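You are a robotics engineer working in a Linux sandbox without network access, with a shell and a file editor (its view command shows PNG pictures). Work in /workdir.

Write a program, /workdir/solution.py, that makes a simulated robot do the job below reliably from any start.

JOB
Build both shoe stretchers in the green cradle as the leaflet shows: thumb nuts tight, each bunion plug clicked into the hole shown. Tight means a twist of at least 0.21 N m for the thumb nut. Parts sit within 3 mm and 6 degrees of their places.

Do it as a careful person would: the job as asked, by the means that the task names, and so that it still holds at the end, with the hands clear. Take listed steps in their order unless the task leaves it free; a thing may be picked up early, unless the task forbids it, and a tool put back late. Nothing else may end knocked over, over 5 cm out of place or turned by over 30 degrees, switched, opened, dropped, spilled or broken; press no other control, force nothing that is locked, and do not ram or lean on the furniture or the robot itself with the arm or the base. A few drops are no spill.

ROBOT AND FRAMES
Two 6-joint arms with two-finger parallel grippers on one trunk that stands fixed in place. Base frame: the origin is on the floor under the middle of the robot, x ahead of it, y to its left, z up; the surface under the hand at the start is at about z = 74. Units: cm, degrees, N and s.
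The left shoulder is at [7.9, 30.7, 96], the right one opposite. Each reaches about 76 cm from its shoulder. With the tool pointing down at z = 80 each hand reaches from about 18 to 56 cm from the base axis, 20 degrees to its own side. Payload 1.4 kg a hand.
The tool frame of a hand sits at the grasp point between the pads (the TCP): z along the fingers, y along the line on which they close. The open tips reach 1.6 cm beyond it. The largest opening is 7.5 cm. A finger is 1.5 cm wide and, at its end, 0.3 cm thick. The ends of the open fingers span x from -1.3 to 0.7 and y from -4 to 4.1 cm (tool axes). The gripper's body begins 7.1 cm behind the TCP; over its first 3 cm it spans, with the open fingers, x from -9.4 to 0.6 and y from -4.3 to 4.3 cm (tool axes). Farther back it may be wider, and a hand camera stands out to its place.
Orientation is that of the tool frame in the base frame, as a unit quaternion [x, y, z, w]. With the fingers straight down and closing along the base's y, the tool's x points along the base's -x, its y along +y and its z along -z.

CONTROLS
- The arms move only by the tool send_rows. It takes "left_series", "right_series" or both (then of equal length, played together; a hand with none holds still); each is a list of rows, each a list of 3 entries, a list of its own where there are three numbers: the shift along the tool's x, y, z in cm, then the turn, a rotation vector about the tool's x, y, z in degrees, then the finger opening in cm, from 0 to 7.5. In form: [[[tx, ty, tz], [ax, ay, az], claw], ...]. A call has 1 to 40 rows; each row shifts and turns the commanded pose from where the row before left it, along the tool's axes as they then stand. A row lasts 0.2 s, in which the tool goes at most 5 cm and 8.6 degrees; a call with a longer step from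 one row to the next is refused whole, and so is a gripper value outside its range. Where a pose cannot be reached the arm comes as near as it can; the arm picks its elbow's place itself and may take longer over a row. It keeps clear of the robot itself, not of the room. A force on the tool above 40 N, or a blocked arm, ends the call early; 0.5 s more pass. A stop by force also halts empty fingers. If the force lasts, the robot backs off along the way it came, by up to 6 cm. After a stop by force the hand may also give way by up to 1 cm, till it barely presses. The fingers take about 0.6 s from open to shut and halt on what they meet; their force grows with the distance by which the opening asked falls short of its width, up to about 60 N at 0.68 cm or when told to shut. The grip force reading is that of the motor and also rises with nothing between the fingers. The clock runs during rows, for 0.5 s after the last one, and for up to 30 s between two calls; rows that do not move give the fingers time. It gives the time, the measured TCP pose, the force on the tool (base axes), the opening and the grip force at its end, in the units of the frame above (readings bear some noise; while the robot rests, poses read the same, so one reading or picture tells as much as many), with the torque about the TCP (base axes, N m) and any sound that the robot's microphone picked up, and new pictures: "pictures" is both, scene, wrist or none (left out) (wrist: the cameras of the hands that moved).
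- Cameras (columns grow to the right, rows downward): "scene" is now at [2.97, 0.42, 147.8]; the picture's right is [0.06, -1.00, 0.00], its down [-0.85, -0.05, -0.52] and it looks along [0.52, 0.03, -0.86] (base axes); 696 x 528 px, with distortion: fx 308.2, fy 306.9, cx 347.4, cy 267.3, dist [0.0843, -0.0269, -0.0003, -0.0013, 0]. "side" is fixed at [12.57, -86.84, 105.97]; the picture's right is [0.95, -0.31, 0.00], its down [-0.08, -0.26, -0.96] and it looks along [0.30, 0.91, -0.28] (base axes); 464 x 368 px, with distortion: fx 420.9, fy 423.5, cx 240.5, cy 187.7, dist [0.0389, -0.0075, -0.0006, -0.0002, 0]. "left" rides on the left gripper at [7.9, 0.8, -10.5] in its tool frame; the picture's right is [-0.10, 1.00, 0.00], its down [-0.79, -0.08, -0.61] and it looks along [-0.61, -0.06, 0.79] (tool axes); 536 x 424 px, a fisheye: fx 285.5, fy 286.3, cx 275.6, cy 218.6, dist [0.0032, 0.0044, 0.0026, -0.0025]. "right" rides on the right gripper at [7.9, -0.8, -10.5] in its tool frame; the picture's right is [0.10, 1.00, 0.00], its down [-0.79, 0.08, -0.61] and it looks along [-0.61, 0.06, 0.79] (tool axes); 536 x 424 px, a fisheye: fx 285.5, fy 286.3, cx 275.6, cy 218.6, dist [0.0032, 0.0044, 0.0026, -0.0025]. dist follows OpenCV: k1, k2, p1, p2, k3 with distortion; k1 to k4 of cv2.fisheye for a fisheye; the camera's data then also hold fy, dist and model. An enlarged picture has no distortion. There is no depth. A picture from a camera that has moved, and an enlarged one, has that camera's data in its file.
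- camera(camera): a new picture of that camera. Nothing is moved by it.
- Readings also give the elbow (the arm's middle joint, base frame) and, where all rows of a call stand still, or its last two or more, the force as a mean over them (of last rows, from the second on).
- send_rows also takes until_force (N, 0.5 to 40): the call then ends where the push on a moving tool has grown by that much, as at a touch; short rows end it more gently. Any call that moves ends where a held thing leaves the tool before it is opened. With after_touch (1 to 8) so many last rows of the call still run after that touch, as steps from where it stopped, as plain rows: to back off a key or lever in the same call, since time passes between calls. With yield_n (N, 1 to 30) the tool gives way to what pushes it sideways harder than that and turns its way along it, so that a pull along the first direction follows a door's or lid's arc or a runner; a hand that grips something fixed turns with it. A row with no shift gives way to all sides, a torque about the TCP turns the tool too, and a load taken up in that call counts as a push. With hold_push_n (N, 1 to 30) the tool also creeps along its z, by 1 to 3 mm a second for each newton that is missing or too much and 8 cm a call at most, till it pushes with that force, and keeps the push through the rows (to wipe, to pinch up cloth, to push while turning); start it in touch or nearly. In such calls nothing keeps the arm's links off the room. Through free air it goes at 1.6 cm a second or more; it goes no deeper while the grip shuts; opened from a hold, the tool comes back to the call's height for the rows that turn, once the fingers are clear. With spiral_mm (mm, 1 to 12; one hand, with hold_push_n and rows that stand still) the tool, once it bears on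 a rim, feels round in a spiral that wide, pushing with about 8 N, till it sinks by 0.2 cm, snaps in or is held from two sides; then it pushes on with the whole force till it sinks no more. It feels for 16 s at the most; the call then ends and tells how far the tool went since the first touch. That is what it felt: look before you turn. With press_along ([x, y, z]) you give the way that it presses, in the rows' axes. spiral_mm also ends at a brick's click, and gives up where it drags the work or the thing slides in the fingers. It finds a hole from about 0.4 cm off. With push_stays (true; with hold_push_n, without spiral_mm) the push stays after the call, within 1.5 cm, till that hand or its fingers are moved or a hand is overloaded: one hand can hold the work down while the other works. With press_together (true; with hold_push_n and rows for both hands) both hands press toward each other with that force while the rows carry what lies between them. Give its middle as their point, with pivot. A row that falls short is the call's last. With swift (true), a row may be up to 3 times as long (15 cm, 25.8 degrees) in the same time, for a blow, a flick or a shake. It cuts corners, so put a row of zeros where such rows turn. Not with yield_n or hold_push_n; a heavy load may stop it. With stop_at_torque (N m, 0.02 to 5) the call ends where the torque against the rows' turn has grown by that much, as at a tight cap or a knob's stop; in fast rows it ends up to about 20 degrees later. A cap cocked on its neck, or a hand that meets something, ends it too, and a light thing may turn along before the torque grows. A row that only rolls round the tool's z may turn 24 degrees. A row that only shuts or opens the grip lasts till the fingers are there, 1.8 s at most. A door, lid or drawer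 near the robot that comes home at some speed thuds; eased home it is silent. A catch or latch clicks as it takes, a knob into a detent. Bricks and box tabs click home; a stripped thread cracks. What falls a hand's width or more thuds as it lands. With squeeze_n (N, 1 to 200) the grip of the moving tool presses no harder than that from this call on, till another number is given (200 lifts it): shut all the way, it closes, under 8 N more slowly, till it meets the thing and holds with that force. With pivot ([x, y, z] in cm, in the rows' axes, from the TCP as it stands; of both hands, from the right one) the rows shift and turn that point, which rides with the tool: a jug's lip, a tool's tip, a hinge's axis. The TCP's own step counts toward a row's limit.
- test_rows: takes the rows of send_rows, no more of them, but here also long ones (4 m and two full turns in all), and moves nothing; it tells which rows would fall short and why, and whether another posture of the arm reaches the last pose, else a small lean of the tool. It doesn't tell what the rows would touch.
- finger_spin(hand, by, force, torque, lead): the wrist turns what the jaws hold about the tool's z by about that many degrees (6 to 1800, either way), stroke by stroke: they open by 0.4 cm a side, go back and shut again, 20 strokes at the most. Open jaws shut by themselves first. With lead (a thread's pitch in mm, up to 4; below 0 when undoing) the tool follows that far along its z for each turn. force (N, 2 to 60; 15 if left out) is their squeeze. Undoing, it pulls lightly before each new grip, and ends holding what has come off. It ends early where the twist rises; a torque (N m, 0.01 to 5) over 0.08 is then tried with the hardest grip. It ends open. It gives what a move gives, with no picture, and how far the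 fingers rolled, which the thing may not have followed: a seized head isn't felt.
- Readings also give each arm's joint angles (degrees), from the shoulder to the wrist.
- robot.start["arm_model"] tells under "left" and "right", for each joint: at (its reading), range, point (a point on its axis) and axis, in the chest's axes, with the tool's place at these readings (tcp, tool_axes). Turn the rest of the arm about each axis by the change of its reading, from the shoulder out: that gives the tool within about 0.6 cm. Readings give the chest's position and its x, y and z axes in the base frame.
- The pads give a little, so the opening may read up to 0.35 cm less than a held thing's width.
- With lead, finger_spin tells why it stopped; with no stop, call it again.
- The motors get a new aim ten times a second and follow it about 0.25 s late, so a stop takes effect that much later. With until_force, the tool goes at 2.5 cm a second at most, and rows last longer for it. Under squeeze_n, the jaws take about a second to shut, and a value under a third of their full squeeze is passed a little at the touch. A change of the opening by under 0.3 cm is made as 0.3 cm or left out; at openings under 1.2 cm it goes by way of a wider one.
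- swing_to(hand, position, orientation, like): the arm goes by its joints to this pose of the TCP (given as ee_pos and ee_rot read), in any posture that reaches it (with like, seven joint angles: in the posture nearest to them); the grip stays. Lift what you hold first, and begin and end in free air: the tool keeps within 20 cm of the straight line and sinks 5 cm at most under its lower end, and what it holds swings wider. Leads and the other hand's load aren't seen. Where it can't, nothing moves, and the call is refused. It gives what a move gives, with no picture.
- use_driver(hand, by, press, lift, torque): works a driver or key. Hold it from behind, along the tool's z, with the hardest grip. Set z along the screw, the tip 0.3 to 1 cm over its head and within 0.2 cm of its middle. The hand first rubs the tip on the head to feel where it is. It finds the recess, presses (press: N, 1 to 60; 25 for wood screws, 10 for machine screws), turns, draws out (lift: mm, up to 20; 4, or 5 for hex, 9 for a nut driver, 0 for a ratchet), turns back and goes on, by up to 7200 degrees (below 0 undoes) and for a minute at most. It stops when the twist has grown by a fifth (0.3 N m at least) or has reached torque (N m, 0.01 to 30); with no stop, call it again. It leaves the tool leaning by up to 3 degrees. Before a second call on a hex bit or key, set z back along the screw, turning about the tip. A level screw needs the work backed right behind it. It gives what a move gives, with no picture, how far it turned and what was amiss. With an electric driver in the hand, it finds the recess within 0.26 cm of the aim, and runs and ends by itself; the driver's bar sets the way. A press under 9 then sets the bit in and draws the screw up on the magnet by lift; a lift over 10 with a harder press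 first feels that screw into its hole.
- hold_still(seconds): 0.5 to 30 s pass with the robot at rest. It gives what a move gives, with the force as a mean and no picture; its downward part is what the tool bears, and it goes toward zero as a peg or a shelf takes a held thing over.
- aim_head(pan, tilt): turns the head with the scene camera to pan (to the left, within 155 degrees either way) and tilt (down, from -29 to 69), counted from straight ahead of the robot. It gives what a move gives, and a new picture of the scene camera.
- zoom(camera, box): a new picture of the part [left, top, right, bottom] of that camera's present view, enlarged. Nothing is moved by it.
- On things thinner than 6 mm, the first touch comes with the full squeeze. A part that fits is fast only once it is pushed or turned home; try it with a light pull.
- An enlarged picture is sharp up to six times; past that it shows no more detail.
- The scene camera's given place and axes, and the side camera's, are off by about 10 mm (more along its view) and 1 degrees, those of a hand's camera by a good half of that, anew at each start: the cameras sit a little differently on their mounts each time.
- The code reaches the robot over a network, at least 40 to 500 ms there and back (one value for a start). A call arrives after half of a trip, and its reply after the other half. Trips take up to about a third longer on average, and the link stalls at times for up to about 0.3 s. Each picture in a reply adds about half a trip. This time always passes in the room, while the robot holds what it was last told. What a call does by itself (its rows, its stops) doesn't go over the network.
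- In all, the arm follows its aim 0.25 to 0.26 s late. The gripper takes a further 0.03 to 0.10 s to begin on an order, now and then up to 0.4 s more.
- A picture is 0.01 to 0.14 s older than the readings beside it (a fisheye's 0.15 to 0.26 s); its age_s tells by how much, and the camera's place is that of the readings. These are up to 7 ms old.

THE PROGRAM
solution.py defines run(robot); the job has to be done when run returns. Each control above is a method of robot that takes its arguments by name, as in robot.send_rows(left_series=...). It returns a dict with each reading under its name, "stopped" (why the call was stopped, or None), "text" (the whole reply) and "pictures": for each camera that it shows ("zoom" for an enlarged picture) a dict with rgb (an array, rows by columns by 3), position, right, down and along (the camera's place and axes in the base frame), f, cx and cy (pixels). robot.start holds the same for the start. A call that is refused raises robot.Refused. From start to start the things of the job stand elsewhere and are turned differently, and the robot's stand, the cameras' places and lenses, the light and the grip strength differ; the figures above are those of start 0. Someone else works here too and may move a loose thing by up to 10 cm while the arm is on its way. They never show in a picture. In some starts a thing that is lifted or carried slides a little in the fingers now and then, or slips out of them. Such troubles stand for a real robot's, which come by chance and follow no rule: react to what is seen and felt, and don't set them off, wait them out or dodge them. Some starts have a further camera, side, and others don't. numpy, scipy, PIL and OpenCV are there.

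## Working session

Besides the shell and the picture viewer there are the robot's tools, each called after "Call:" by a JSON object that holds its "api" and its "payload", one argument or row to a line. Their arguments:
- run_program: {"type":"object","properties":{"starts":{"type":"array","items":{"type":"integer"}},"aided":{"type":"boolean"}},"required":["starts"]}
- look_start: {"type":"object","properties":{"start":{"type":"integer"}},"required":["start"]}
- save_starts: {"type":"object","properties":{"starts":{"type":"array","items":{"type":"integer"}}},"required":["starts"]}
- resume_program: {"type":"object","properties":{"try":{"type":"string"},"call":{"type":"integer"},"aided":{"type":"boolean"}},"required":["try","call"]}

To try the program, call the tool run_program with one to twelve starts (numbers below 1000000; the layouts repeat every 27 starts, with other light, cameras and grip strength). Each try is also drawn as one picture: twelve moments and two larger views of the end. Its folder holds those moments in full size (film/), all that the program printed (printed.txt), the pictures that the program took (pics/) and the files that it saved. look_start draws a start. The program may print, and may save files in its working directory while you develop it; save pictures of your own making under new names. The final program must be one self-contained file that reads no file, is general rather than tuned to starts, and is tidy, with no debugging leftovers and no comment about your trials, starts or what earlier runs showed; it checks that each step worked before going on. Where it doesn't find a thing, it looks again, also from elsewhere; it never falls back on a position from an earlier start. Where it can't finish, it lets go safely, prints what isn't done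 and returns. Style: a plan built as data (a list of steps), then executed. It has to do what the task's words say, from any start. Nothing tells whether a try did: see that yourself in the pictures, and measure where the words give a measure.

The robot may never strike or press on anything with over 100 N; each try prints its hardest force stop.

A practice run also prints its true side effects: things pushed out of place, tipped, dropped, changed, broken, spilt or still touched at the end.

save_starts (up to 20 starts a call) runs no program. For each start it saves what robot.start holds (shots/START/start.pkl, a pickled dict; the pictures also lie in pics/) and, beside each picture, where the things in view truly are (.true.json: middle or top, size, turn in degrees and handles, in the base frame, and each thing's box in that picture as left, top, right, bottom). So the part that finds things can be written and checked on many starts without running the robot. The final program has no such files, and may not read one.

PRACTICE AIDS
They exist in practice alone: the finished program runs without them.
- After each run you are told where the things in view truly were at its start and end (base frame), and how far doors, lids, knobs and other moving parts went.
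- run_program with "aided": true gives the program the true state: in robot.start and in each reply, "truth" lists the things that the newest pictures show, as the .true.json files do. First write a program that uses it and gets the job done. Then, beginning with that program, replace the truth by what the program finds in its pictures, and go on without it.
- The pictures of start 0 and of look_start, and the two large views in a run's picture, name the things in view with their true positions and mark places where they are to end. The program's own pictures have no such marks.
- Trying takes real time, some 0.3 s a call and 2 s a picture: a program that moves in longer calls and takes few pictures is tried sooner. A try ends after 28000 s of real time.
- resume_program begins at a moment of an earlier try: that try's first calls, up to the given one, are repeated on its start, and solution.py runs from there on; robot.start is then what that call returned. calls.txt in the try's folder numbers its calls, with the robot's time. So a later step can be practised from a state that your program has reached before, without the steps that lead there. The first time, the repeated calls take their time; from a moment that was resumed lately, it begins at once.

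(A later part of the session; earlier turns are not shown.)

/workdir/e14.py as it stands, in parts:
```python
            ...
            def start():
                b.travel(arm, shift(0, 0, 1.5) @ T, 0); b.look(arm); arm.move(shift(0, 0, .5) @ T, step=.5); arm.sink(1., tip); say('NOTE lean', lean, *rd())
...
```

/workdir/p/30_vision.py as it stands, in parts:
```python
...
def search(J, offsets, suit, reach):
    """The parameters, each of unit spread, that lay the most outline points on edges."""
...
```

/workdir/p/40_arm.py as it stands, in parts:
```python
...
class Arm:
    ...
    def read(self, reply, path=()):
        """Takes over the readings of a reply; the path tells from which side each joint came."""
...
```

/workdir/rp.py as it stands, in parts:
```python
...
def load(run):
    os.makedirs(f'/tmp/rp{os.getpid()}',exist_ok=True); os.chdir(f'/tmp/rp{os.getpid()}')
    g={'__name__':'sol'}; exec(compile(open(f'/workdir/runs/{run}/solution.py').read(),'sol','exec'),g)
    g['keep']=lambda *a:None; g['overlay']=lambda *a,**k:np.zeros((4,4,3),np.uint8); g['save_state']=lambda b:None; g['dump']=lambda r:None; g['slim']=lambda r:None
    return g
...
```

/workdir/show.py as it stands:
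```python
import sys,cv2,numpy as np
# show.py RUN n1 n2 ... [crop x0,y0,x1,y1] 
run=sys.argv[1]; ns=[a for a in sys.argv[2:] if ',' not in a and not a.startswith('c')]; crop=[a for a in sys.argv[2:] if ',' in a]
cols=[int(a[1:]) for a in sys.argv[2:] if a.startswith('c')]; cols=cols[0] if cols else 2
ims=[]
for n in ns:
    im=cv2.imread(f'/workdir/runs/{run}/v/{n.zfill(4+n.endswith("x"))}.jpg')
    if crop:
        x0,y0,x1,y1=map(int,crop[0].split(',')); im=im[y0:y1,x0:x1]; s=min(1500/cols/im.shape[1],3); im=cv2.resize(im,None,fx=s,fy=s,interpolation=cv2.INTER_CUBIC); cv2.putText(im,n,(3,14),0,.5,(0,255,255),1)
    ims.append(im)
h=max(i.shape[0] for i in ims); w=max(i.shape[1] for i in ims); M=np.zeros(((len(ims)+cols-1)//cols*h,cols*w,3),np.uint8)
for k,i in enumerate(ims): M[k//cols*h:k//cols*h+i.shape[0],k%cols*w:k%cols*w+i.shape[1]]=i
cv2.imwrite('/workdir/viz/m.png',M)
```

View /workdir/viz/m.png

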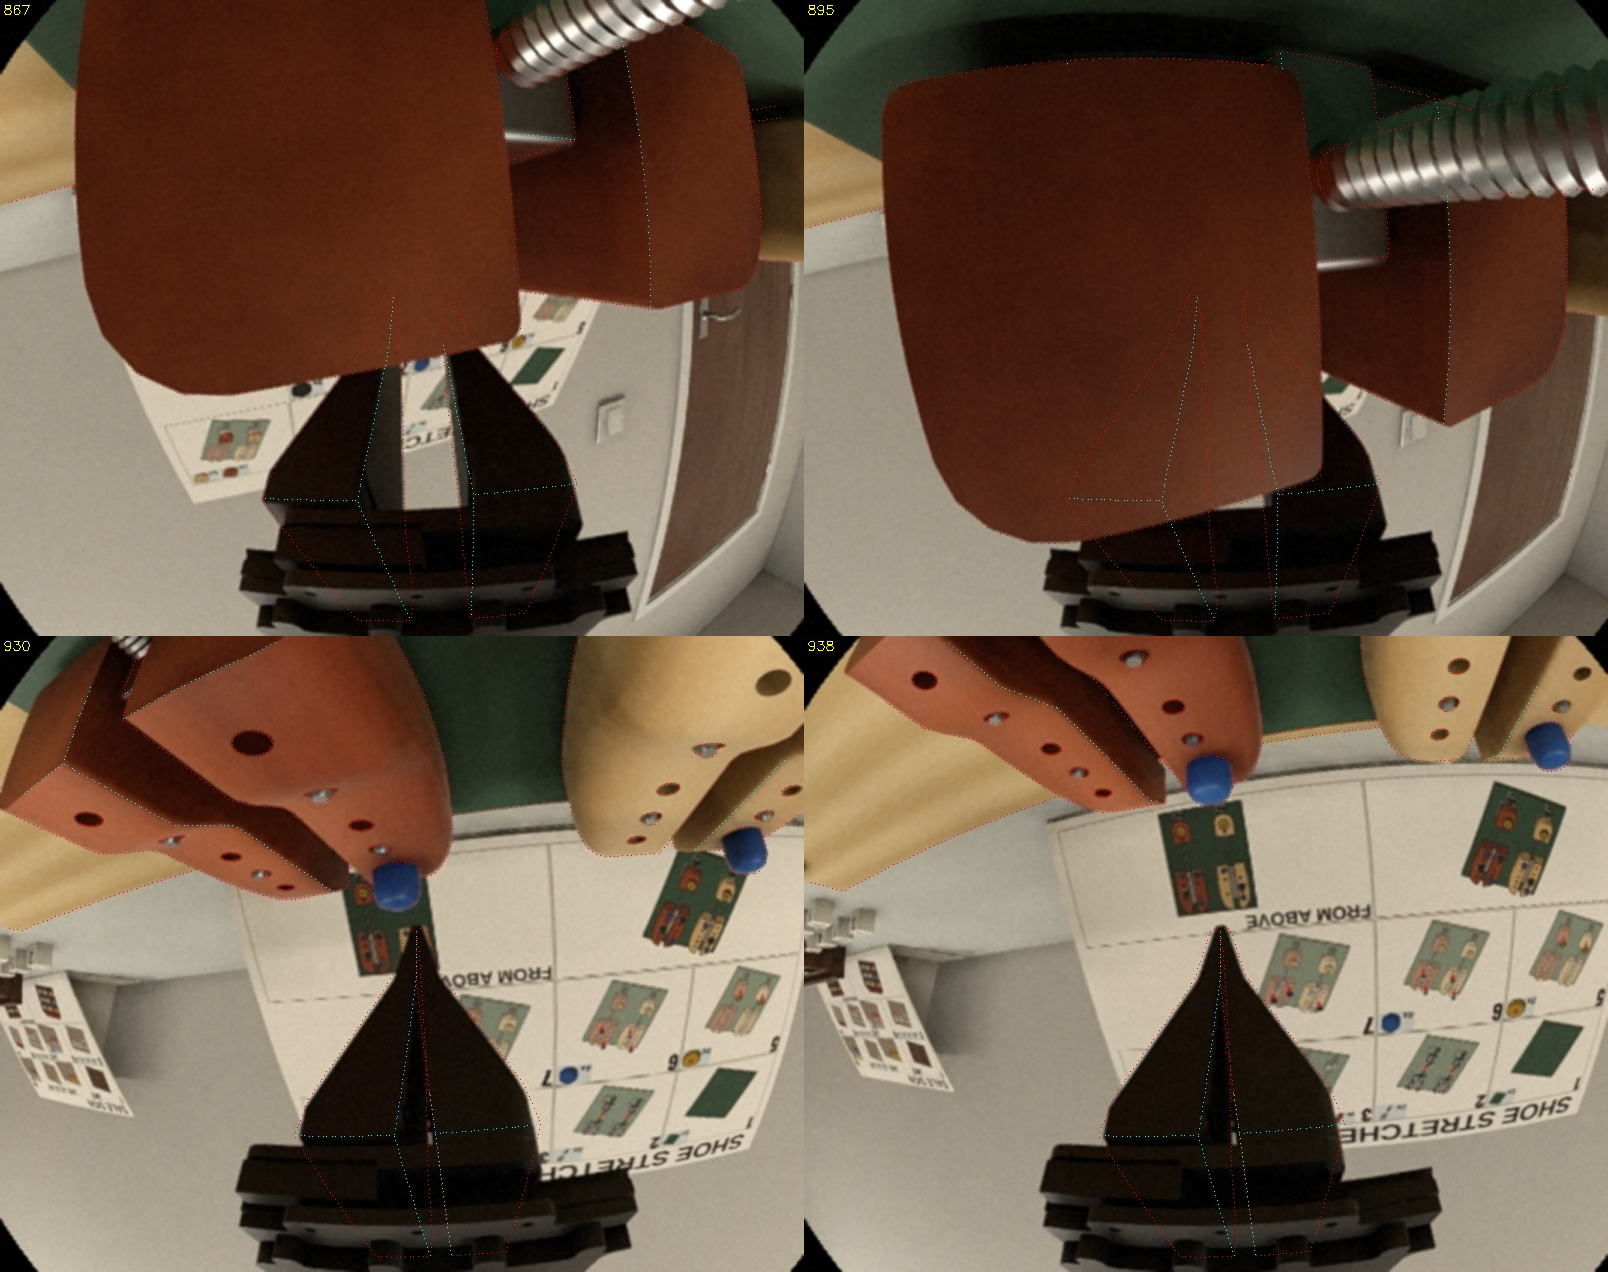

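```bash
cd /workdir && cat > w2.py <<'EOF'
import re,glob
for d in sorted(glob.glob('runs/043_*')):
    L=open(d+'/dev.txt').read().split('\n'); mode=None
    ln=[l for l in L if 'lengthen' in l]; print('##',d,[l.split('lengthen')[1] for l in ln])
    for l in L:
        if '=====' in l: name=re.sub(r' clock.*','',l.split('=====')[1]).replace('bunion plug in the ','').replace(' toe half',''); mode='press' if 'plug' in l else None
        elif ' pick ' in l: mode='pick' if mode else None
        elif 'let go' in l and mode: mode='press'
        elif mode=='press' and 'settle' in l: print(f'\n {name:20s}',l.split(']')[0]+']',re.search(r'seats (\[.*\]) bend (\d+)',l).groups(),end=' ')
        elif mode=='press' and ('SINK' in l or 'PUSH' in l):
            g=re.search(r'(SINK|PUSH) (\S+).*?\[ *(\S+) +(\S+) +(\S+)',l); print(f'{g[1][0]}{g[2]}({g[3]},{g[4]},{g[5]})'.replace('0.','.'),end=' ')
        elif mode=='press' and 'snap' in l and 'TROUBLE' not in l: print('SNAP',end=' ')
    print()
EOF
python3 w2.py | grep -v '^$'
```

```text
## runs/043_start0 [' right 0.47', ' left 0.45']
  small left beech    [744] ('[ 0.08 -0.02  0.36]', '62') S.86(-.18,.01,-.35) P10(.01,-.03,-.02) SNAP P16(-.03,.01,-.1) 
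  small left cedar    [804] ('[ 0.1  -0.02  0.3 ]', '60') S.8(-.17,.13,-.27) P10(.06,.09,-.02) SNAP P16(-.25,.12,-.22) 
  small right beech   [907] ('[ 0.05 -0.04  0.35]', '70') S.85(-.08,.07,-.34) P10(.02,-.01,-.02) SNAP P16(-.01,.02,-.07) 
  small right cedar   [1019] ('[0.07 0.03 0.29]', '68') S.79(-.09,-.1,-.35) P10(.05,.01,-.05) P16(-.,-.,-.04) SNAP P22(-.02,-.01,-.04) 
  large left beech    [1076] ('[ 0.04 -0.05  0.13]', '66') S.63(-.15,.03,-.13) P10(.07,.,-.02) P16(.03,.02,-.01) SNAP P22(.,.,-.12) 
  large right cedar   [1148] ('[-0.02  0.    0.18]', '59') S.68(-.04,-.02,-.22) P10(.03,.01,-.02) P16(.11,.07,.01) SNAP P22(-.01,-.06,-.12) 
  large left cedar    [1211] ('[ 0.1  -0.12  0.51]', '63') S1.01(-.19,.05,-.47) P10(.02,.01,-.) P16(.,.01,-.02) SNAP P22(-.,.01,-.11) 
## runs/043_start1 [' right 0.41', ' left 0.45']
## runs/043_start10 [' right 0.49', ' left 0.49']
## runs/043_start11 [' right 0.42', ' left 0.14']
  small left beech    [834] ('[ 0.12 -0.07  0.56]', '67') S1.06(-.19,.02,-.6) P10(.14,-.,-.02) P16(.1,.03,-.03) SNAP P22(-.02,-.03,-.1) 
  small right beech   [1035] ('[0.06 0.   0.35]', '68') S.85(-.17,.03,-.43) P10(.,-.02,-.02) SNAP P16(-.02,.01,-.09) 
  small right cedar   [1133] ('[ 0.12 -0.07  0.47]', '62') S.97(-.2,.12,-.53) P10(.02,-.02,-.03) SNAP P16(-.,.03,-.11) 
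  large left beech    [1189] ('[ 0.14 -0.03  0.27]', '62') S.77(-.12,.02,-.31) P10(.04,.04,-.04) P16(.01,-.01,-.01) SNAP P22(-.01,.03,-.07) 
  large left cedar    [1326] ('[ 0.07 -0.01  0.22]', '68') S.72(-.13,.07,-.27) P10(.03,-.02,-.03) P16(.,-.01,-.02) SNAP P22(-.01,.04,-.1) 
## runs/043_start14 [' right 0.39', ' left 0.15']
## runs/043_start15 [' right -0.12', ' left 0.17']
  small left beech    [743] ('[ 0.01 -0.03  0.24]', '67') S.74(-.05,.08,-.25) P10(.11,-.04,-.03) P16(.02,.01,-.01) SNAP P22(-.03,.01,-.1) 
  small right beech   [1151] ('[ 0.18 -0.03  0.6 ]', '69') S1.1(-.17,.15,-.84) P10(-.49,.41,-1.07) 
  small right beech   [1173] ('[ 0.19 -0.07  0.53]', '69') S1.03(-.38,.22,-1.03) 
  small right beech   [1190] ('[ 0.1  -0.02  0.4 ]', '70') S.9(-.25,.2,-.83) 
  small right beech   [1207] ('[ 0.17 -0.05  0.49]', '70') S.99(-.27,.19,-.79) P10(-.39,.25,-.95) 
  small right beech   [1225] ('[ 0.13 -0.04  0.41]', '70') S.91(-.22,.15,-.88) 
  small right beech   [1241] ('[ 0.09 -0.04  0.36]', '70') S.86(-.4,.11,-.96) 
  small right beech   [1262] ('[ 0.18 -0.06  0.57]', '68') S1.07(-.29,.17,-1.1) 
  small right beech   [1283] ('[ 0.1  -0.05  0.34]', '67') S.84(-.12,.07,-.6) P10(-.5,.35,-1.14) 
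  small right cedar   [1350] ('[0.04 0.13 0.51]', '63') S1.01(-.28,-.3,-.69) P10(.04,-.07,-.04) P16(.08,-.04,.01) SNAP P22(-.,-.05,-.12) 
## runs/043_start2 [' right 0.38', ' left 0.44']
  small right beech   [980] ('[ 0.04 -0.02  0.17]', '61') S.67(-.07,-.03,-.24) P10(.04,-.,-.02) SNAP P16(-.01,.01,-.08) 
  small right cedar   [1071] ('[ 0.14 -0.02  0.38]', '63') S.88(-.17,.05,-.4) P10(.02,-.,-.02) SNAP P16(.01,-.03,-.11) 
  large left cedar    [1218] ('[ 0.06 -0.04  0.24]', '59') S.74(-.01,.01,-.24) P10(.03,.,-.) SNAP P16(-.02,-.01,-.14) 
## runs/043_start3 [' right 0.12', ' left 0.45']
  small right beech   [795] ('[ 0.06 -0.03  0.32]', '68') S.82(-.06,.05,-.4) P10(-.,.,-.01) SNAP P16(-.03,-.02,-.11) 
## runs/043_start4 [' right 0.52', ' left 0.41']
  small left beech    [788] ('[ 0.08 -0.02  0.25]', '65') S.75(-.01,.01,-.28) P10(.28,.,-.22) P16(-.7,.46,-1.11) 
  small left beech    [808] ('[ 0.09 -0.02  0.43]', '64') S.93(-.12,-.03,-.45) P10(.27,-.01,-.04) SNAP P16(-.01,-.04,-.14) 
  small left cedar    [914] ('[ 0.16 -0.02  0.68]', '57') S1.18(-.14,-.04,-.67) P10(.17,-.05,-.07) P16(.48,-.13,-.45) 
  small left cedar    [934] ('[0.11 0.01 0.34]', '66') S.84(.03,-.04,-.39) P10(.35,-.08,-.3) 
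  small left cedar    [951] ('[ 0.07 -0.03  0.25]', '66') S.75(-.1,-.04,-.23) P10(.64,-.17,-.59) 
  small left cedar    [973] ('[ 0.05 -0.06  0.46]', '66') S.96(.1,-.02,-.54) P10(.42,-.1,-.43) 
  small left cedar    [991] ('[ 0.02 -0.01  0.24]', '65') S.74(-.,-.17,-.33) P10(.42,.01,-.26) 
  small left cedar    [1009] ('[ 0.07 -0.05  0.25]', '66') S.75(-.14,.07,-.27) P10(.22,-.06,-.09) P16(.72,-.17,-.71) 
  small left cedar    [1028] ('[ 0.12 -0.06  0.37]', '66') S.87(-.13,.06,-.34) P10(.46,-.2,-.41) 
  small left cedar    [1044] ('[ 0.08 -0.    0.35]', '65') S.85(-.,-.03,-.4) P10(.4,-.09,-.29) 
  small right beech   [1138] ('[ 0.12 -0.06  0.33]', '62') S.83(-.3,.16,-.36) SNAP P10(.01,-.02,-.1) 
  small right cedar   [1236] ('[ 0.06 -0.01  0.28]', '66') S.78(-.05,.08,-.29) P10(.04,-.02,-.04) P16(.05,-.05,-.01) SNAP P22(-.06,.04,-.1) 
  large left beech    [1298] ('[0.19 0.01 0.64]', '60') S1.14(-.21,-.01,-.61) P10(.03,.01,-.03) SNAP P16(-.02,.04,-.07) 
## runs/043_start5 [' right 0.11', ' left 0.1']
  small left beech    [752] ('[ 0.11 -0.    0.32]', '66') S.82(-.15,.06,-.37) P10(.06,.01,-.05) SNAP P16(-.02,-.01,-.07) 
  small right beech   [920] ('[ 0.13 -0.05  0.32]', '67') S.82(-.09,.06,-.39) P10(.,-.01,-.03) P16(.03,-.01,-.) SNAP P22(.02,-.02,-.09) 
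  small right cedar   [1062] ('[ 0.14 -0.02  0.47]', '67') S.97(-.23,.19,-.49) P10(.1,-.04,.01) SNAP P16(-.04,.04,-.18) 
  large left cedar    [1252] ('[ 0.12 -0.04  0.43]', '61') S.93(-.11,-.03,-.44) P10(.07,.11,-.01) SNAP P16(-.02,.01,-.09) 
## runs/043_start7 [' right 0.44', ' left 0.46']
## runs/043_start8 [' right 0.39', ' left 0.43']
  small left beech    [736] ('[ 0.08 -0.01  0.34]', '64') S.84(-.13,.07,-.39) P10(.12,-.01,-.01) P16(-.01,.,.01) SNAP P22(.03,.01,-.1) 
  small right beech   [904] ('[0.05 0.01 0.29]', '73') S.79(-.05,-.03,-.39) P10(.,-.02,.01) P16(-.03,-.06,-.02) SNAP P22(-.01,.02,-.12) 
  small right cedar   [1071] ('[ 0.11 -0.13  0.59]', '64') S1.09(-.24,.06,-.7) P10(.13,.09,-.02) SNAP P16(-.02,-.03,-.07) 
  large left beech    [1143] ('[ 0.17 -0.06  0.54]', '62') S1.04(-.24,-.1,-.61) P10(.02,.14,-.03) SNAP P16(-.02,.02,-.08) 
```

```bash
cd /workdir && for s in 0 7 11 2 5 8; do echo; echo "######## $s"; ./sx 043_start$s | cut -c1-200 | sed 's/  \.[0-9][0-9]:.*\( [-.0-9]*:[-.0-9@]* [-.0-9]*:[-.0-9@]* [-.0-9]*:[-.0-9@]*\)$/ ...\1/'; done
```

```text
######## 0
v [34 NOTE lengthen right 0.47] v [44 NOTE lengthen left 0.45] 
[45] beech spindle: fl(t0 p0.3 15/15) vv go(m0.55 0.06,0.02) 
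[96] cedar spindle: fr(t0 p0.9 25/25) vvv go(m0.54 0.16,0.01) 
[169] left beech: fl(t1 p4.7 20/20) v go(m0.84 0.11,0.07) 
[200] right beech: fl(t0 p5.1 25/25) v go(m0.83 0.09,0.08) 
[230] left cedar: fr(t0 p8.5 35/35) v go(m0.74 0.06,0.09) 
[258] right cedar: fr(t0 p6.1 30/30) v go(m0.78 0.06,0.04) 
[293] beech heel block: fl(t0 p0.1 5/5) v go(m0.83 0.13,-0.) 
[321] cedar heel block: fr(t1 p3.0 10/10) vv go(m0.76 0.09,0.01) 
[371] beech thumb nut: fr(t3 p4.4 30/30) v go(m0.83 0.14,0.64) ... -.06:.35 -.01:.30 -.02:.36@50
[533] cedar thumb nut: fl(t1 p6.5 36/35) v go(m0.82 0.09,0.64) ... -.00:.17 .03:.34 .06:.30
[685] small left beech: fl(t90 p15.4 25/65) v 10 16 22 go(m0.78 0.23,0.08) v 10 <snap> 16
[749] small left cedar: fr(t91 p11.4 31/60) v 10 16 22 go(m0.81 0.19,0.05) v 10 <snap> 16
[809] small right beech: Sr(t91 p15.6 4/5)  down(m0.80) fl(t91 p6.3 51/40) v 10 16 22 go(m0.86 0.03,-0.07) v 10 <snap> 16
[912] small right cedar: Sl(t152 p20.1 47/20)  down(m0.80) fr(t91 p6.2 46/45) vv 10 16 22 go(m0.85 0.05,-0.15) v 10 16 <snap> 22
[1025] large left beech: fl(t0 p3.0 30/30) v 10 16 22 go(m0.70 0.02,-0.01) v 10 16 <snap> 22
[1082] large right cedar: fr(t0 p6.1 35/35) v 10 16 22 go(m0.55 0.14,-0.09) v 10 16 <snap> 22
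[1154] large left cedar: fr(t1 p3.6 34/35) v 10 16 22 go(m0.54 0.23,-0.14) v 10 16 <snap> 22
[1217] inspect: 
[1222] END: 

######## 7
v [34 NOTE lengthen right 0.44] v [44 NOTE lengthen left 0.46] 
[45] beech spindle: fl(t0 p0.3 15/15) v go(m0.55 0.12,-0.07) 
[74] cedar spindle: fl(t0 p0.9 25/25) v go(m0.55 0.15,0.06) 
[101] left beech: fl(t0 p6.5 35/35) v go(m0.82 0.08,0.03) 
[126] right beech: fl(t0 p5.1 25/25) v go(m0.82 0.09,0.07) 
[160] left cedar: fl(t0 p7.8 40/40) v go(m0.75 0.11,0.05) 
[204] right cedar: Sr(t0 p10.4 35/35)  down(m0.83) fl(t0 p4.9 25/25) v go(m0.81 0.07,0.04) 
[259] beech heel block: fl(t0 p3.2 15/15) vv go(m0.62 0.04,-0.02) 
[299] cedar heel block: fl(t1 p0.5 19/20) vv go(m0.77 0.04,-0.01) 
[352] beech thumb nut: fl(t0 p0.0 0/0) v go(m0.85 0.04,0.6) ... .01:.04 -.03:.31 -.02:.36
[491] cedar thumb nut: Sr(t43 p18.0 52/5)  down(m0.69) fl(t91 p2.6 36/55) v go(m0.84 0.1,0.64) ... .00:.25 -.03:.34 -.06:.38
[666] small left beech: Sl(t91 p29.0 50/5)  down(m0.80) fl(t91 p8.6 36/55) v 10 <snap> 16 go(m0.81 0.04,-0.05) 
[746] small left cedar: Sl(t90 p27.4 50/50)  down(m0.79) fl(t91 p13.5 31/60) v 10 <snap> 16 go(m0.82 0.06,-0.07) 
[818] small right beech: Sr(t90 p9.8 5/5)  down(m0.73) fl(t91 p5.5 51/40) v 10 <snap> 16 go(m0.86 0.08,-0.31) 
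[908] small right cedar: Sl(t91 p18.4 15/0)  down(m0.77) fl(t91 p5.9 41/50) v 10 <snap> 16 go(m0.86 0.1,-0.23) 
[979] large left beech: fl(t2 p3.8 28/30) v 10 16 <snap> 22 go(m0.71 0.11,-0.13) 
[1028] large right cedar: fl(t0 p4.1 34/35) v 10 <snap> 16 go(m0.83 0.13,-0.11) 
[1069] large left cedar: Sr(t1 p14.0 40/50)  down(m0.84) fl(t90 p7.3 55/35) v 10 <snap> 16 go(m0.81 0.08,-0.33) 
[1157] inspect: 
[1168] END: 

######## 11
v [34 NOTE lengthen right 0.42] v [44 NOTE lengthen left 0.14] 
[45] beech spindle: fl(t0 p0.1 10/10) vv go(m0.54 0.08,0.01) 
[105] cedar spindle: fl(t0 p2.7 35/35) v go(m0.51 0.12,0.02) 
[142] left beech: fl(t0 p4.8 20/20) v go(m0.84 0.14,0.07) 
[180] right beech: fl(t0 p4.6 20/20) v go(m0.84 0.11,0.07) 
[213] left cedar: Sr(t1 p10.7 35/35)  down(m0.82) fl(t0 p5.1 25/25) v go(m0.77 0.11,0.04) 
[267] right cedar: Sr(t0 p10.8 30/30)  down(m0.84) fl(t0 p5.8 30/30) v go(m0.80 0.08,0.03) 
[324] beech heel block: fl(t0 p2.8 0/0) v go(m0.79 0.1,0.02) 
[355] cedar heel block: fr(t0 p2.3 35/35) vvvv go(m0.63 0.21,0.02) 
[431] beech thumb nut: fl(t90 p2.8 45/45) v go(m0.84 0.02,0.64) ... -.05:.30 -.05:.25 -.07:.45@50
[597] cedar thumb nut: fr(t0 p2.2 30/30) v go(m0.82 0.03,0.55) ... -.02:.23 .03:.36 .03:.34
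[751] small left beech: Sl(t91 p13.7 4/5)  down(m0.77) fl(t91 p9.4 31/60) v 10 16 22 go(m0.77 0.04,0.06) v 10 16 <snap> 22
[840] small left cedar: Sl(t90 p17.4 20/20)  down(m0.73) fl(t91 p13.4 31/60) v 10 <snap> 16 go(m0.83 0.03,-0.03) 
[917] small right beech: Sr(t91 p25.0 50/10)  down(m0.76) fl(t91 p5.5 51/40) vv 10 16 22 go(m0.85 0.01,-0.08) v 10 <snap> 16
[1040] small right cedar: Sr(t91 p23.7 1/0)  down(m0.69) fl(t91 p6.7 51/40) v 10 16 22 go(m0.85 0.06,-0.19) v 10 <snap> 16
[1138] large left beech: fl(t0 p2.6 29/30) v 10 16 22 go(m0.70 0.16,-0.05) v 10 16 <snap> 22
[1195] large right cedar: fl(t1 p6.8 34/35) vv 10 16 <snap> 22 go(m0.80 0.13,-0.14) 
[1266] large left cedar: fr(t1 p7.4 50/50) v 10 16 22 go(m0.84 0.23,0.02) v 10 16 <snap> 22
[1332] inspect: 
[1340] END: 

######## 2
v [34 NOTE lengthen right 0.38] v [44 NOTE lengthen left 0.44] 
[45] beech spindle: fl(t0 p0.3 15/15) v go(m0.51 0.09,-0.01) 
[75] cedar spindle: fr(t0 p5.6 40/40) v go(m0.61 0.19,0.01) 
[121] left beech: fl(t0 p5.2 25/25) v go(m0.83 0.11,0.07) 
[163] right beech: fl(t0 p4.9 25/25) v go(m0.84 0.09,0.07) 
[199] left cedar: Sr(t0 p11.1 35/35) 
    [204] !! Trouble the left cedar toe half is not where it was | confirm < pick < bring < do < attempt
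    
[211] left cedar:  [213 SEARCH left cedar toe half 5 s] fl(t0 p10.8 50/50) v go(m0.77 0.06,0.02) 
[244] right cedar: Sr(t0 p12.1 25/25)  down(m0.84) fl(t0 p7.2 35/35) v go(m0.79 0.07,0.02) 
[298] beech heel block: fl(t0 p0.0 5/5) v go(m0.83 0.1,-0.01) 
[323] cedar heel block: fr(t0 p4.3 30/30) v go(m0.74 0.06,0.02) 
[351] beech thumb nut: fl(t54 p4.9 18/40) v go(m0.84 0.05,0.61) ... -.03:.14 -.09:.36 -.06:.34
[496] cedar thumb nut: fl(t1 p10.4 44/45) vvvvvvvv go(m0.81 0.18,0.64) ... -.05:.30 -.03:.34@50 -.05:.31@50
[771] small left beech: Sl(t91 p13.5 1/0)  down(m0.75) fl(t91 p8.8 31/60) v 10 <snap> 16 go(m0.84 0.08,-0.06) 
[846] small left cedar: Sr(t91 p17.3 16/15)  down(m0.80) fl(t91 p14.6 26/65) v 10 <snap> 16 go(m0.85 0.01,-0.04) 
[914] small right beech: fl(t91 p7.2 51/40) v 10 16 22 go(m0.86 0.08,-0.11) v 10 <snap> 16
[985] small right cedar: Sl(t90 p19.3 10/10)  down(m0.76) fl(t91 p7.4 46/45) v 10 16 22 go(m0.85 0.07,-0.07) v 10 <snap> 16
[1076] large left beech: fl(t1 p3.4 35/35) v 10 <snap> 16 go(m0.73 0.11,-0.13) 
[1113] large right cedar: fr(t2 p18.4 49/50) v <snap> 10 go(m0.69 0.16,-0.18) 
[1157] large left cedar: fr(t15 p7.6 37/50) v 10 16 22 go(m0.69 0.17,-0.03) v 10 <snap> 16
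[1223] inspect: 
[1231] END: 

######## 5
v [35 NOTE lengthen right 0.11] v [45 NOTE lengthen left 0.1] 
[46] beech spindle: fl(t0 p0.0 0/0) v go(m0.54 0.15,-0.05) 
[84] cedar spindle: fl(t0 p1.2 25/25) v go(m0.54 0.13,-0.01) 
[117] left beech: fl(t0 p2.7 25/25) v go(m0.83 0.08,0.01) 
[145] right beech: fl(t0 p2.7 25/25) v go(m0.84 0.1,0.03) 
[181] left cedar: Sr(t0 p8.0 25/25)  down(m0.84) fl(t0 p3.3 25/25) v go(m0.79 0.11,0.03) 
[248] right cedar: fr(t0 p8.3 40/40) v go(m0.77 0.1,0.02) 
[281] beech heel block: fl(t16 p2.9 6/10) v go(m0.83 0.07,0.03) 
[310] cedar heel block: Sr(t0 p4.1 5/5)  down(m0.84) fl(t0 p0.0 5/5) v go(m0.77 0.13,0.02) 
[357] beech thumb nut: fl(t4 p0.9 4/0) vvv go(m0.85 0.06,0.56) ... .03:.06 -.03:.33 -.01:.31
[516] cedar thumb nut: fr(t0 p3.3 35/35) v go(m0.83 0.07,0.63) ... .01:.28 .02:.31@50 .02:.43@50
[667] small left beech: Sr(t90 p11.0 0/0)  down(m0.75) fl(t91 p6.9 51/40)  [708 NOTE forgot large bunion p [ -6.63 -25.25   1.04] tilt  38.1 yaw   65.] v 10 16 22 go(m0.85 0.09,-0.17) v 10 <snap> 16
[757] small left cedar: Sr(t92 p20.6 15/5)  down(m0.76) fr(t91 p10.7 31/60)  [800 NOTE forgot large bunion p [  1.71 -27.31   1.09] tilt 137.3 yaw  136.] v 10 <snap> 16 go(m0.82 0.14,-0.06) 
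[833] small right beech: Sl(t91 p13.1 29/30)  down(m0.73) fl(t91 p5.7 51/40) v 10 16 22 go(m0.86 0.04,-0.05) v 10 16 <snap> 22
[926] small right cedar: Sl(t91 p22.6 40/5)  down(m0.55) 
    [954] !! Trouble the fingers missed the small bunion plug | pick < bring < do < attempt
    
[961] small right cedar: Sl(t92 p25.3 50/5)  down(m0.78) fl(t91 p5.1 41/50) vv 10 16 22 go(m0.84 0.11,-0.01) v 10 <snap> 16
[1067] large left beech: fl(t0 p1.7 20/20) v 10 <snap> 16 go(m0.83 0.04,-0.07) 
[1114] large right cedar: Sr(t92 p17.3 7/5)  down(m0.83) fr(t91 p13.2 36/55) v 10 16 <snap> 22 go(m0.72 0.07,-0.17) 
[1200] large left cedar: fl(t0 p1.3 0/0) v 10 16 22 go(m0.76 0.05,-0.07) v 10 <snap> 16
[1257] inspect: 
[1265] END: 

######## 8
v [35 NOTE lengthen right 0.39] v [45 NOTE lengthen left 0.43] 
[46] beech spindle: fl(t0 p0.0 0/0) v go(m0.54 0.1,-0.07) 
[88] cedar spindle: fl(t0 p0.3 15/15) 
    [91] !! Trouble the spindle is not where it was | confirm < pick < bring < do < attempt
    
[98] cedar spindle: fl(t0 p0.0 5/5) v go(m0.54 0.12,-0.03) 
[130] left beech: fl(t0 p3.1 25/25) v go(m0.84 0.06,0.02) 
[169] right beech: fl(t0 p2.3 20/20) v go(m0.83 0.13,0.05) 
[202] left cedar: fl(t0 p7.0 35/35) v go(m0.77 0.07,0.06) 
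[235] right cedar: Sr(t0 p10.9 10/10)  down(m0.84) fl(t0 p2.8 25/25) v go(m0.83 0.11,0.04) 
[283] beech heel block: fl(t0 p0.0 5/5) vv go(m0.81 0.09,-0.02) 
[328] cedar heel block: Sr(t0 p4.0 0/0)  down(m0.82) fl(t0 p0.0 5/5) v go(m0.76 0.05,-0.02) 
[377] beech thumb nut: fl(t0 p0.0 0/0) v go(m0.85 0.06,0.56) ... .02:.04 -.06:.37 -.09:.32
[511] cedar thumb nut: fr(t0 p2.3 30/30) v go(m0.84 0.05,0.6) ... .05:.04 -.01:.36 -.08:.33
[650] small left beech: Sr(t91 p11.6 9/10)  down(m0.75) fl(t91 p7.2 51/40) v 10 16 22 go(m0.85 0.06,-0.2) v 10 16 <snap> 22
[742] small left cedar: fr(t91 p11.4 31/60) v 10 <snap> 16 go(m0.83 0.1,-0.07) 
[790] small right beech: Sl(t90 p23.9 55/25)  down(m0.60) Sl(t91 p9.5 1/0)  down(m0.74) fl(t91 p5.5 51/40) v 10 16 22 go(m0.85 0.08,-0.05) v 10 16 <snap> 22
[910] small right cedar: Sl(t91 p25.2 30/0) 
    [938] !! Trouble the hand does not get to the small bunion plug | pick < bring < do < attempt
     [945 NOTE forgot small bunion p [-4.66 37.91  0.79] tilt  90.5 yaw  142.8 m] 
[945] small right cedar: fl(t53 p9.6 25/40)  down(m0.77) 
    [971] !! Trouble the fingers missed the small bunion plug | pick < bring < do < attempt
    
[978] small right cedar: Sl(t90 p20.9 5/5)  down(m0.79) fl(t91 p5.1 41/50) v 10 16 22 go(m0.85 0.06,-0.15) v 10 <snap> 16
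[1076] large left beech: fl(t1 p3.8 34/35) v 10 16 22 go(m0.69 0.09,0.01) v 10 <snap> 16
[1148] large right cedar: Sr(t90 p18.0 0/0)  down(m0.83) fl(t91 p15.9 31/60) v 10 <snap> 16 go(m0.85 0.01,-0.04) 
[1238] large left cedar: fl(t1 p0.8 1/0) vv 10 16 <snap> 22 go(m0.67 0.05,-0.16) 
[1308] inspect: 
[1313] END: 
```

```bash
cd /workdir && awk '/^\[1083\]/{f=1} f' runs/043_start15/dev.txt | cut -c1-250 | sed -n 1,48p; ls runs/043_start15/v | awk '$1>"1100" && $1<"1180"' | tr '\n' ' '
```

```text
[1083]   look r corr [-0.01  0.    0.02  0.08 -0.02  0.03] b 0.61/198 
[1083] let go small bunion p [12.03 -4.13  4.87] tilt   0.6 yaw   94.0 m 0.83 n 27 [ 0.32 -0.11]
[1083] ===== small bunion plug in the right beech toe half clock 1475.8
[1088]   look l corr [ 0.01 -0.01  0.    0.01 -0.06 -0.06] b 0.75/274 
[1093]   look l corr [-0.03  0.02 -0.01  0.06  0.03  0.07] b 0.76/321 
[1094] examined small bunion p [-16.5   26.08   0.79] tilt  90.9 yaw  -26.9 m 0.68 n 118
[1094] pick small bunion p [-16.5   26.08   0.79] tilt  90.9 yaw  -26.9 m 0.68 n 118 left final price 9.4 lean 31 60 mid [0.  0.  0.8] aside 0.0
[1097]   look l corr [ 0.13 -0.05 -0.05 -0.21 -0.2  -0.1 ] b 0.81/591 
[1099]   look l corr [ 0.01  0.08 -0.02  0.02 -0.01  0.18] b 0.82/456 
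[1101]   look l corr [ 0.04  0.01  0.   -0.06 -0.04  0.05] b 0.81/339 
[1103]   look l corr [ 0.01  0.01 -0.01 -0.02  0.01 -0.02] b 0.81/342 
[1107]   look l corr [ 0.01  0.04 -0.03 -0.1   0.    0.19] b 0.81/606 held m 0.73/52 vs grasp [-0.06 -0.   -0.01 -0.02 -0.34  0.03]
[1107] picked width 1.48 vs plan [ 0.02 -0.    0.11 -0.02  0.    0.03]
[1110]   look l corr [ 0.11  0.04  0.06  0.08 -0.17  0.12] b 0.67/290 held m 0.63/52 vs grasp [-0.06 -0.   -0.02  0.05 -0.26 -0.08] miss [ 0.44 -0.55  2.89  0.45 -0.92 -0.  ]
[1112]   look l corr [-0.01 -0.13  0.01 -0.01 -0.14 -0.19] b 0.61/372 held m 0.60/53 vs grasp [-0.06 -0.   -0.02  0.   -0.39 -0.  ] miss [-0.05 -0.02  1.42 -0.09 -0.26 -0.  ]
[1116]   settle 4 moves; seats [ 0.11 -0.05  0.4 ] bend 76
[1117]   look l corr [-0.01 -0.11  0.04  0.01 -0.08 -0.16] b 0.61/374 held m 0.60/53 vs grasp [-0.06 -0.   -0.02  0.01 -0.41 -0.01] miss [ 0.11 -0.18  1.24 -0.85 -0.04 -0.  ]
[1118]   settle 1 moves; seats [ 0.17 -0.02  0.47] bend 76
[1119]   SINK 1.57 -> None [-0.54  0.21 -1.35  0.52  2.34  0.05] [-1.5, -0.8, 2.2]
[1120]   look l corr [ 0.   -0.11  0.03  0.08  0.03 -0.16] b 0.58/494 held m 0.66/12 vs grasp [ 0.03 -0.01  0.02  0.    0.01 -0.  ] miss [-0.43  0.14 -0.14  0.91  1.88  0.  ]
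[1121]   AIM [ 0.23 -0.07] after landing [-0.46  0.15] sight [-0.28 -0.96]
[1122]   look l corr [-0.02 -0.07  0.03  0.   -0.18 -0.15] b 0.61/383 held m 0.61/52 vs grasp [-0.06 -0.   -0.02 -0.   -0.39  0.01] miss [-0.53  0.14  1.51  0.61  2.29  0.  ]
[1124]   look l corr [ 0.1   0.1   0.02 -0.07 -0.05  0.11] b 0.62/357 held m 0.60/54 vs grasp [-0.06 -0.   -0.02 -0.   -0.44  0.  ] miss [ 0.08 -0.16  1.42 -0.32  0.54  0.  ]
[1132]   settle 8 moves; seats [ 0.15 -0.05  0.27] bend 75
[1133]   look l corr [ 0.07  0.02  0.04  0.06 -0.15 -0.04] b 0.61/370 held m 0.60/54 vs grasp [-0.06 -0.   -0.02 -0.01 -0.46  0.01] miss [ 0.46 -0.13  1.11  0.46  0.21  0.  ]
[1134]   settle 1 moves; seats [ 0.11 -0.02  0.31] bend 75
[1135]   SINK 1.41 -> None [-0.08  0.01 -1.15  0.1   0.93  0.2 ] [0.8, 1.0, 3.0]
[1136]   look l corr [ 0.   -0.01 -0.    0.04  0.07 -0.07] b 0.57/469 held m 0.70/13 vs grasp [ 0.03 -0.01  0.02  0.    0.02 -0.  ] miss [ 0.24 -0.1  -0.15  1.16  0.71  0.  ]
[1137]   PUSH 4 -> None [-0.05 -0.01 -0.01  0.01  0.28 -0.02] [-2.5, 0.2, 2.0]
[1138]   PUSH 10 -> None [ 0.01 -0.02 -0.02 -0.03  0.08  0.03] [0.7, 0.4, 2.9]
[1139]   PUSH 16 -> None [-0.02  0.03 -0.04  0.06 -0.06 -0.07] [-1.3, 0.3, 3.1]
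[1140]   PUSH 22 -> None [-0.09  0.   -0.03 -0.02  0.37 -0.04] [-2.0, -0.5, 1.1]
[1143]   look l corr [ 0.05 -0.    0.03  0.01 -0.1   0.05] b 0.67/361 
[1143] let go small bunion p [3.68 5.62 5.39] tilt   1.9 yaw  -41.7 m 0.83 n 20 [ 0.02 -0.51]
[1146]   look l corr [ 0.11 -0.04 -0.03  0.13  0.03 -0.04] b 0.67/414 
[1148]   look l corr [ 0.01 -0.03 -0.02  0.05  0.03 -0.02] b 0.67/336 
[1151]   settle 3 moves; seats [ 0.18 -0.03  0.6 ] bend 69
[1152]   SINK 1.1 -> None [-0.17  0.15 -0.84  0.45  0.82 -0.02] [0.4, 0.4, 1.1]
[1153]   PUSH 10 -> None [-0.49  0.41 -1.07  1.33  1.7  -0.27] [-6.0, 1.1, 0.2]
[1155]   look l corr [ 0.04 -0.18  0.04 -0.06 -0.06 -0.19] b 0.69/493 
[1155] NOTE TROUBLE Trouble the small bunion plug has not snapped in | press < do < attempt
[1161] ===== small bunion plug in the right beech toe half clock 2148.6
[1164]   look l corr [ 0.05 -0.05 -0.02  0.15  0.06 -0.08] b 0.65/439 
[1166]   look l corr [-0.01 -0.03 -0.   -0.03  0.04  0.  ] b 0.69/331 
[1173]   settle 7 moves; seats [ 0.19 -0.07  0.53] bend 69
[1174]   SINK 1.03 -> None [-0.38  0.22 -1.03  0.98  1.33 -0.1 ] [-2.8, 0.0, 0.8]
[1176]   look l corr [ 0.01 -0.05 -0.01  0.01  0.09 -0.08] b 0.70/506 
[1176] NOTE TROUBLE Trouble the small bunion plug has not snapped in | press < do < attempt
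1101.jpg 1103.jpg 1107.jpg 1110.jpg 1112.jpg 1117.jpg 1120.jpg 1122.jpg 1124.jpg 1133.jpg 1136.jpg 1143.jpg 1146.jpg 1148.jpg 1155.jpg 1164.jpg 1166.jpg 1176.jpg 
```

```bash
cd /workdir && python3 show.py 043_start15 1117 1120 1136 1143 1148 1155 200,100,620,420 c3
```

```text
(no output)
```

View /workdir/viz/m.png

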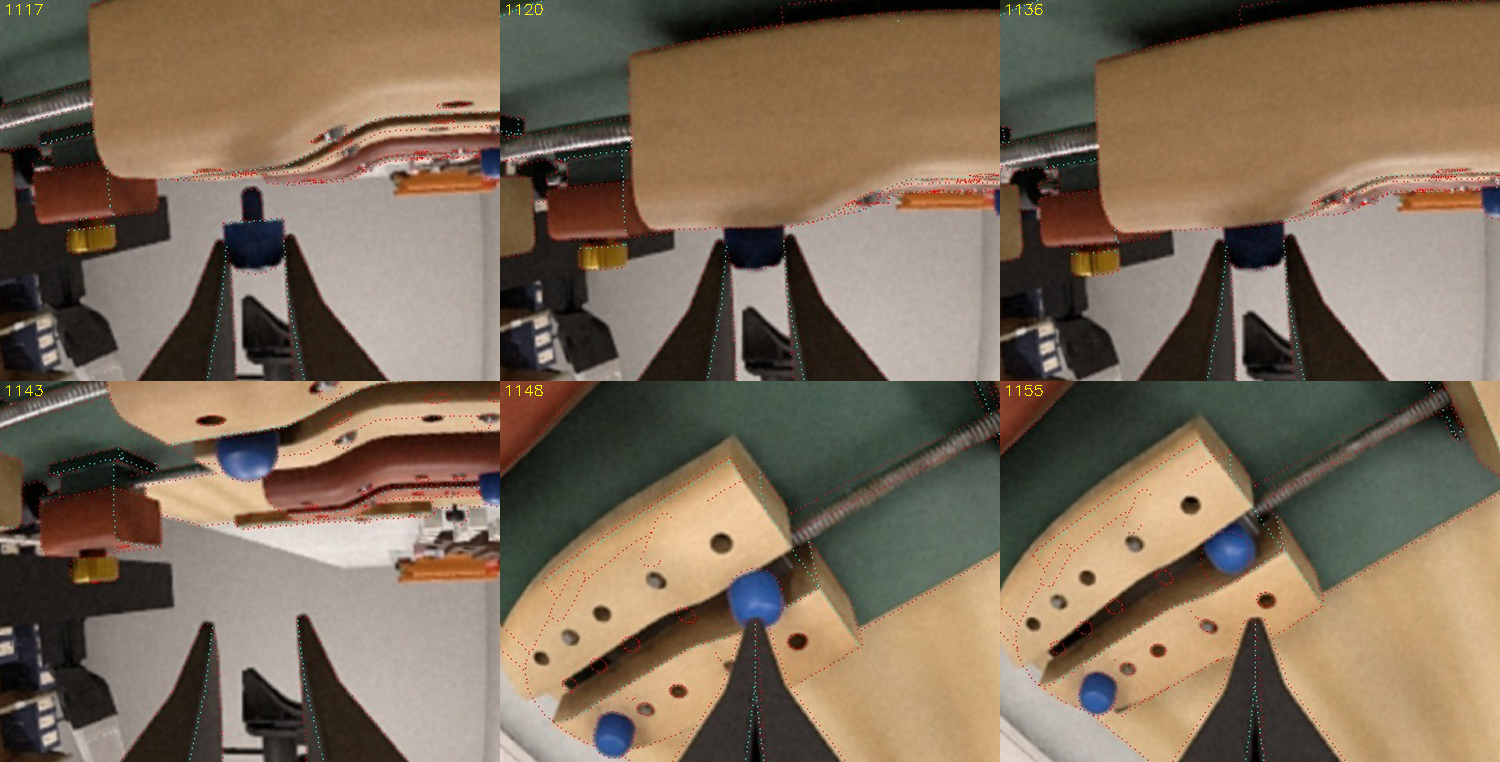

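```bash
cd /workdir && awk '/^\[375\]/{f=1} f' runs/043_start1/dev.txt | cut -c1-200 | sed -n 1,40p; grep -n "heel" runs/043_start1/dev.txt | head -3; ls runs/043_start1/v | awk '$1>"0370"' | tr '\n' ' '; python3 - <<'EOF'
import pickle
s=pickle.load(open('/workdir/shots/0/start.pkl','rb'))
print(s['arm_model']['left']['range'])
EOF
python3 show.py 043_start1 378 380 406 418
```

```text
[375]   look r corr [-0.04  0.06  0.1   0.03 -0.12  0.1 ] b 0.79/147 
[375] let go right cedar to [ 8.62 -8.87  3.8 ] tilt   0.2 yaw    0.9 m 0.75 n 221 [0.09 0.  ]
[375] ===== beech heel block clock 512.9
[375] pick beech heel blo [-12.17  31.61   1.4 ] tilt   0.0 yaw  -82.0 m 0.00 n 0 left final price 0.0 lean 5 5 mid [0.8 0.  1.4] aside 0.0
[380]   look l corr [-0.01 -0.02 -0.05 -0.13 -0.08  0.18] b 0.65/350 
[380] NOTE TROUBLE Trouble the beech heel block is not where it was | confirm < pick < bring < do < attempt
[387] ===== beech heel block clock 571.4
[387] pick beech heel blo [-13.45  35.63   1.4 ] tilt   0.0 yaw  -75.6 m 0.60 n 323 left final price 0.0 lean 5 5 mid [0.8 0.  1.4] aside 0.0
[390]   look l corr [ 0.03 -0.01 -0.08 -0.14 -0.05  0.08] b 0.75/673 
[392]   look l corr [ 0.06 -0.14 -0.02 -0.1   0.02 -0.25] b 0.77/637 
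[394]   look l corr [-0.04  0.04  0.02 -0.02  0.01  0.12] b 0.76/618 
[396] stopped send_rows stopped in row 7 (left hand): the held thing left the tool; the commanded pose is now the measured one
[396] NOTE TROUBLE Trouble the left arm stopped: stopped in row 7 (left hand): the held thing left the tool; the commanded pose is now the measured one | follow < lift < pick < bring < do < attempt
[403] ===== beech heel block clock 594.4
[403] pick beech heel blo [3.99 3.84 6.89] tilt  14.9 yaw  173.5 m 0.55 n 245 left final price 6.8 lean 6 15 mid [0.05 0.   1.4 ] aside 0.0
[406]   look l corr [ 0.01  0.08 -0.02  0.1   0.03  0.04] b 0.73/464 
[406] NOTE TROUBLE Trouble the beech heel block is not where it was | confirm < pick < bring < do < attempt
[413] ===== beech heel block clock 612.6
[415] SEARCH beech heel block 5 s
[415]    new beech heel blo [3.95 3.85 6.9 ] tilt  15.0 yaw  173.7 m 0.56 n 245
[415] pick beech heel blo [3.95 3.85 6.9 ] tilt  15.0 yaw  173.7 m 0.56 n 245 left final price 7.0 lean 6 15 mid [0.05 0.   1.4 ] aside 0.0
[418]   look l corr [ 0.07  0.02 -0.04  0.07 -0.04  0.03] b 0.74/463 
[418] NOTE TROUBLE Trouble the beech heel block is not where it was | confirm < pick < bring < do < attempt
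[425] ===== beech heel block clock 634.6
[427] SEARCH beech heel block 5 s
[427]    new beech heel blo [3.98 3.85 6.91] tilt  15.4 yaw  173.7 m 0.55 n 245
[427] pick beech heel blo [3.98 3.85 6.91] tilt  15.4 yaw  173.7 m 0.55 n 245 left final price 6.6 lean 6 15 mid [0.05 0.   1.4 ] aside 0.0
[430]   look l corr [ 0.02 -0.   -0.02 -0.01  0.    0.03] b 0.75/453 
[430] NOTE TROUBLE Trouble the beech heel block is not where it was | confirm < pick < bring < do < attempt
[437] ===== beech heel block clock 656.5
[439] SEARCH beech heel block 5 s
[439]    new beech heel blo [3.87 3.8  7.02] tilt  14.9 yaw  173.3 m 0.57 n 252
[439] pick beech heel blo [3.87 3.8  7.02] tilt  14.9 yaw  173.3 m 0.57 n 252 left final price 6.4 lean 6 15 mid [0.05 0.   1.4 ] aside 0.0
[442]   look l corr [ 0.02  0.02 -0.03  0.1  -0.   -0.01] b 0.74/462 
[442] NOTE TROUBLE Trouble the beech heel block is not where it was | confirm < pick < bring < do < attempt
[449] ===== beech heel block clock 678.3
[451] SEARCH beech heel block 7 s
[451]    new beech heel blo [3.95 3.85 6.86] tilt  14.0 yaw  174.0 m 0.56 n 245
[451] pick beech heel blo [3.95 3.85 6.86] tilt  14.0 yaw  174.0 m 0.56 n 245 left STAGE [-7.52 31.56  0.  ] price 6.3 lean 32 25 mid [0.8 0.  1.4] aside 0.0
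[454]   look l corr [-0.04 -0.07  0.01  0.01  0.06 -0.16] b 0.77/193 
21:[45]    beech heel blo [-12.15  31.6    1.4 ] tilt   0.0 yaw  -81.9 m 0.00 n 0
24:[45]    cedar heel blo [ -4.48 -29.66   1.4 ] tilt   0.0 yaw  -14.0 m 0.00 n 0
175:[375] ===== beech heel block clock 512.9
0371.jpg 0375.jpg 0380.jpg 0390.jpg 0392.jpg 0394.jpg 0406.jpg 0418.jpg 0430.jpg 0442.jpg 0454.jpg 0466.jpg [[-148.0, 173.0], [-88.0, 118.0], [0.0, 0.0], [2.0, 175.0], [-88.0, 88.0], [2.0, 178.0], [-118.0, 118.0]][ WARN:0@0.006] global loadsave.cpp:275 findDecoder imread_('/workdir/runs/043_start1/v/0378.jpg'): can't open/read file: check file path/integrity
Traceback (most recent call last):
  File "/workdir/show.py", line 11, in <module>
    h=max(i.shape[0] for i in ims); w=max(i.shape[1] for i in ims); M=np.zeros(((len(ims)+cols-1)//cols*h,cols*w,3),np.uint8)
  File "/workdir/show.py", line 11, in <genexpr>
    h=max(i.shape[0] for i in ims); w=max(i.shape[1] for i in ims); M=np.zeros(((len(ims)+cols-1)//cols*h,cols*w,3),np.uint8)
          ^^^^^^^
AttributeError: 'NoneType' object has no attribute 'shape'
```

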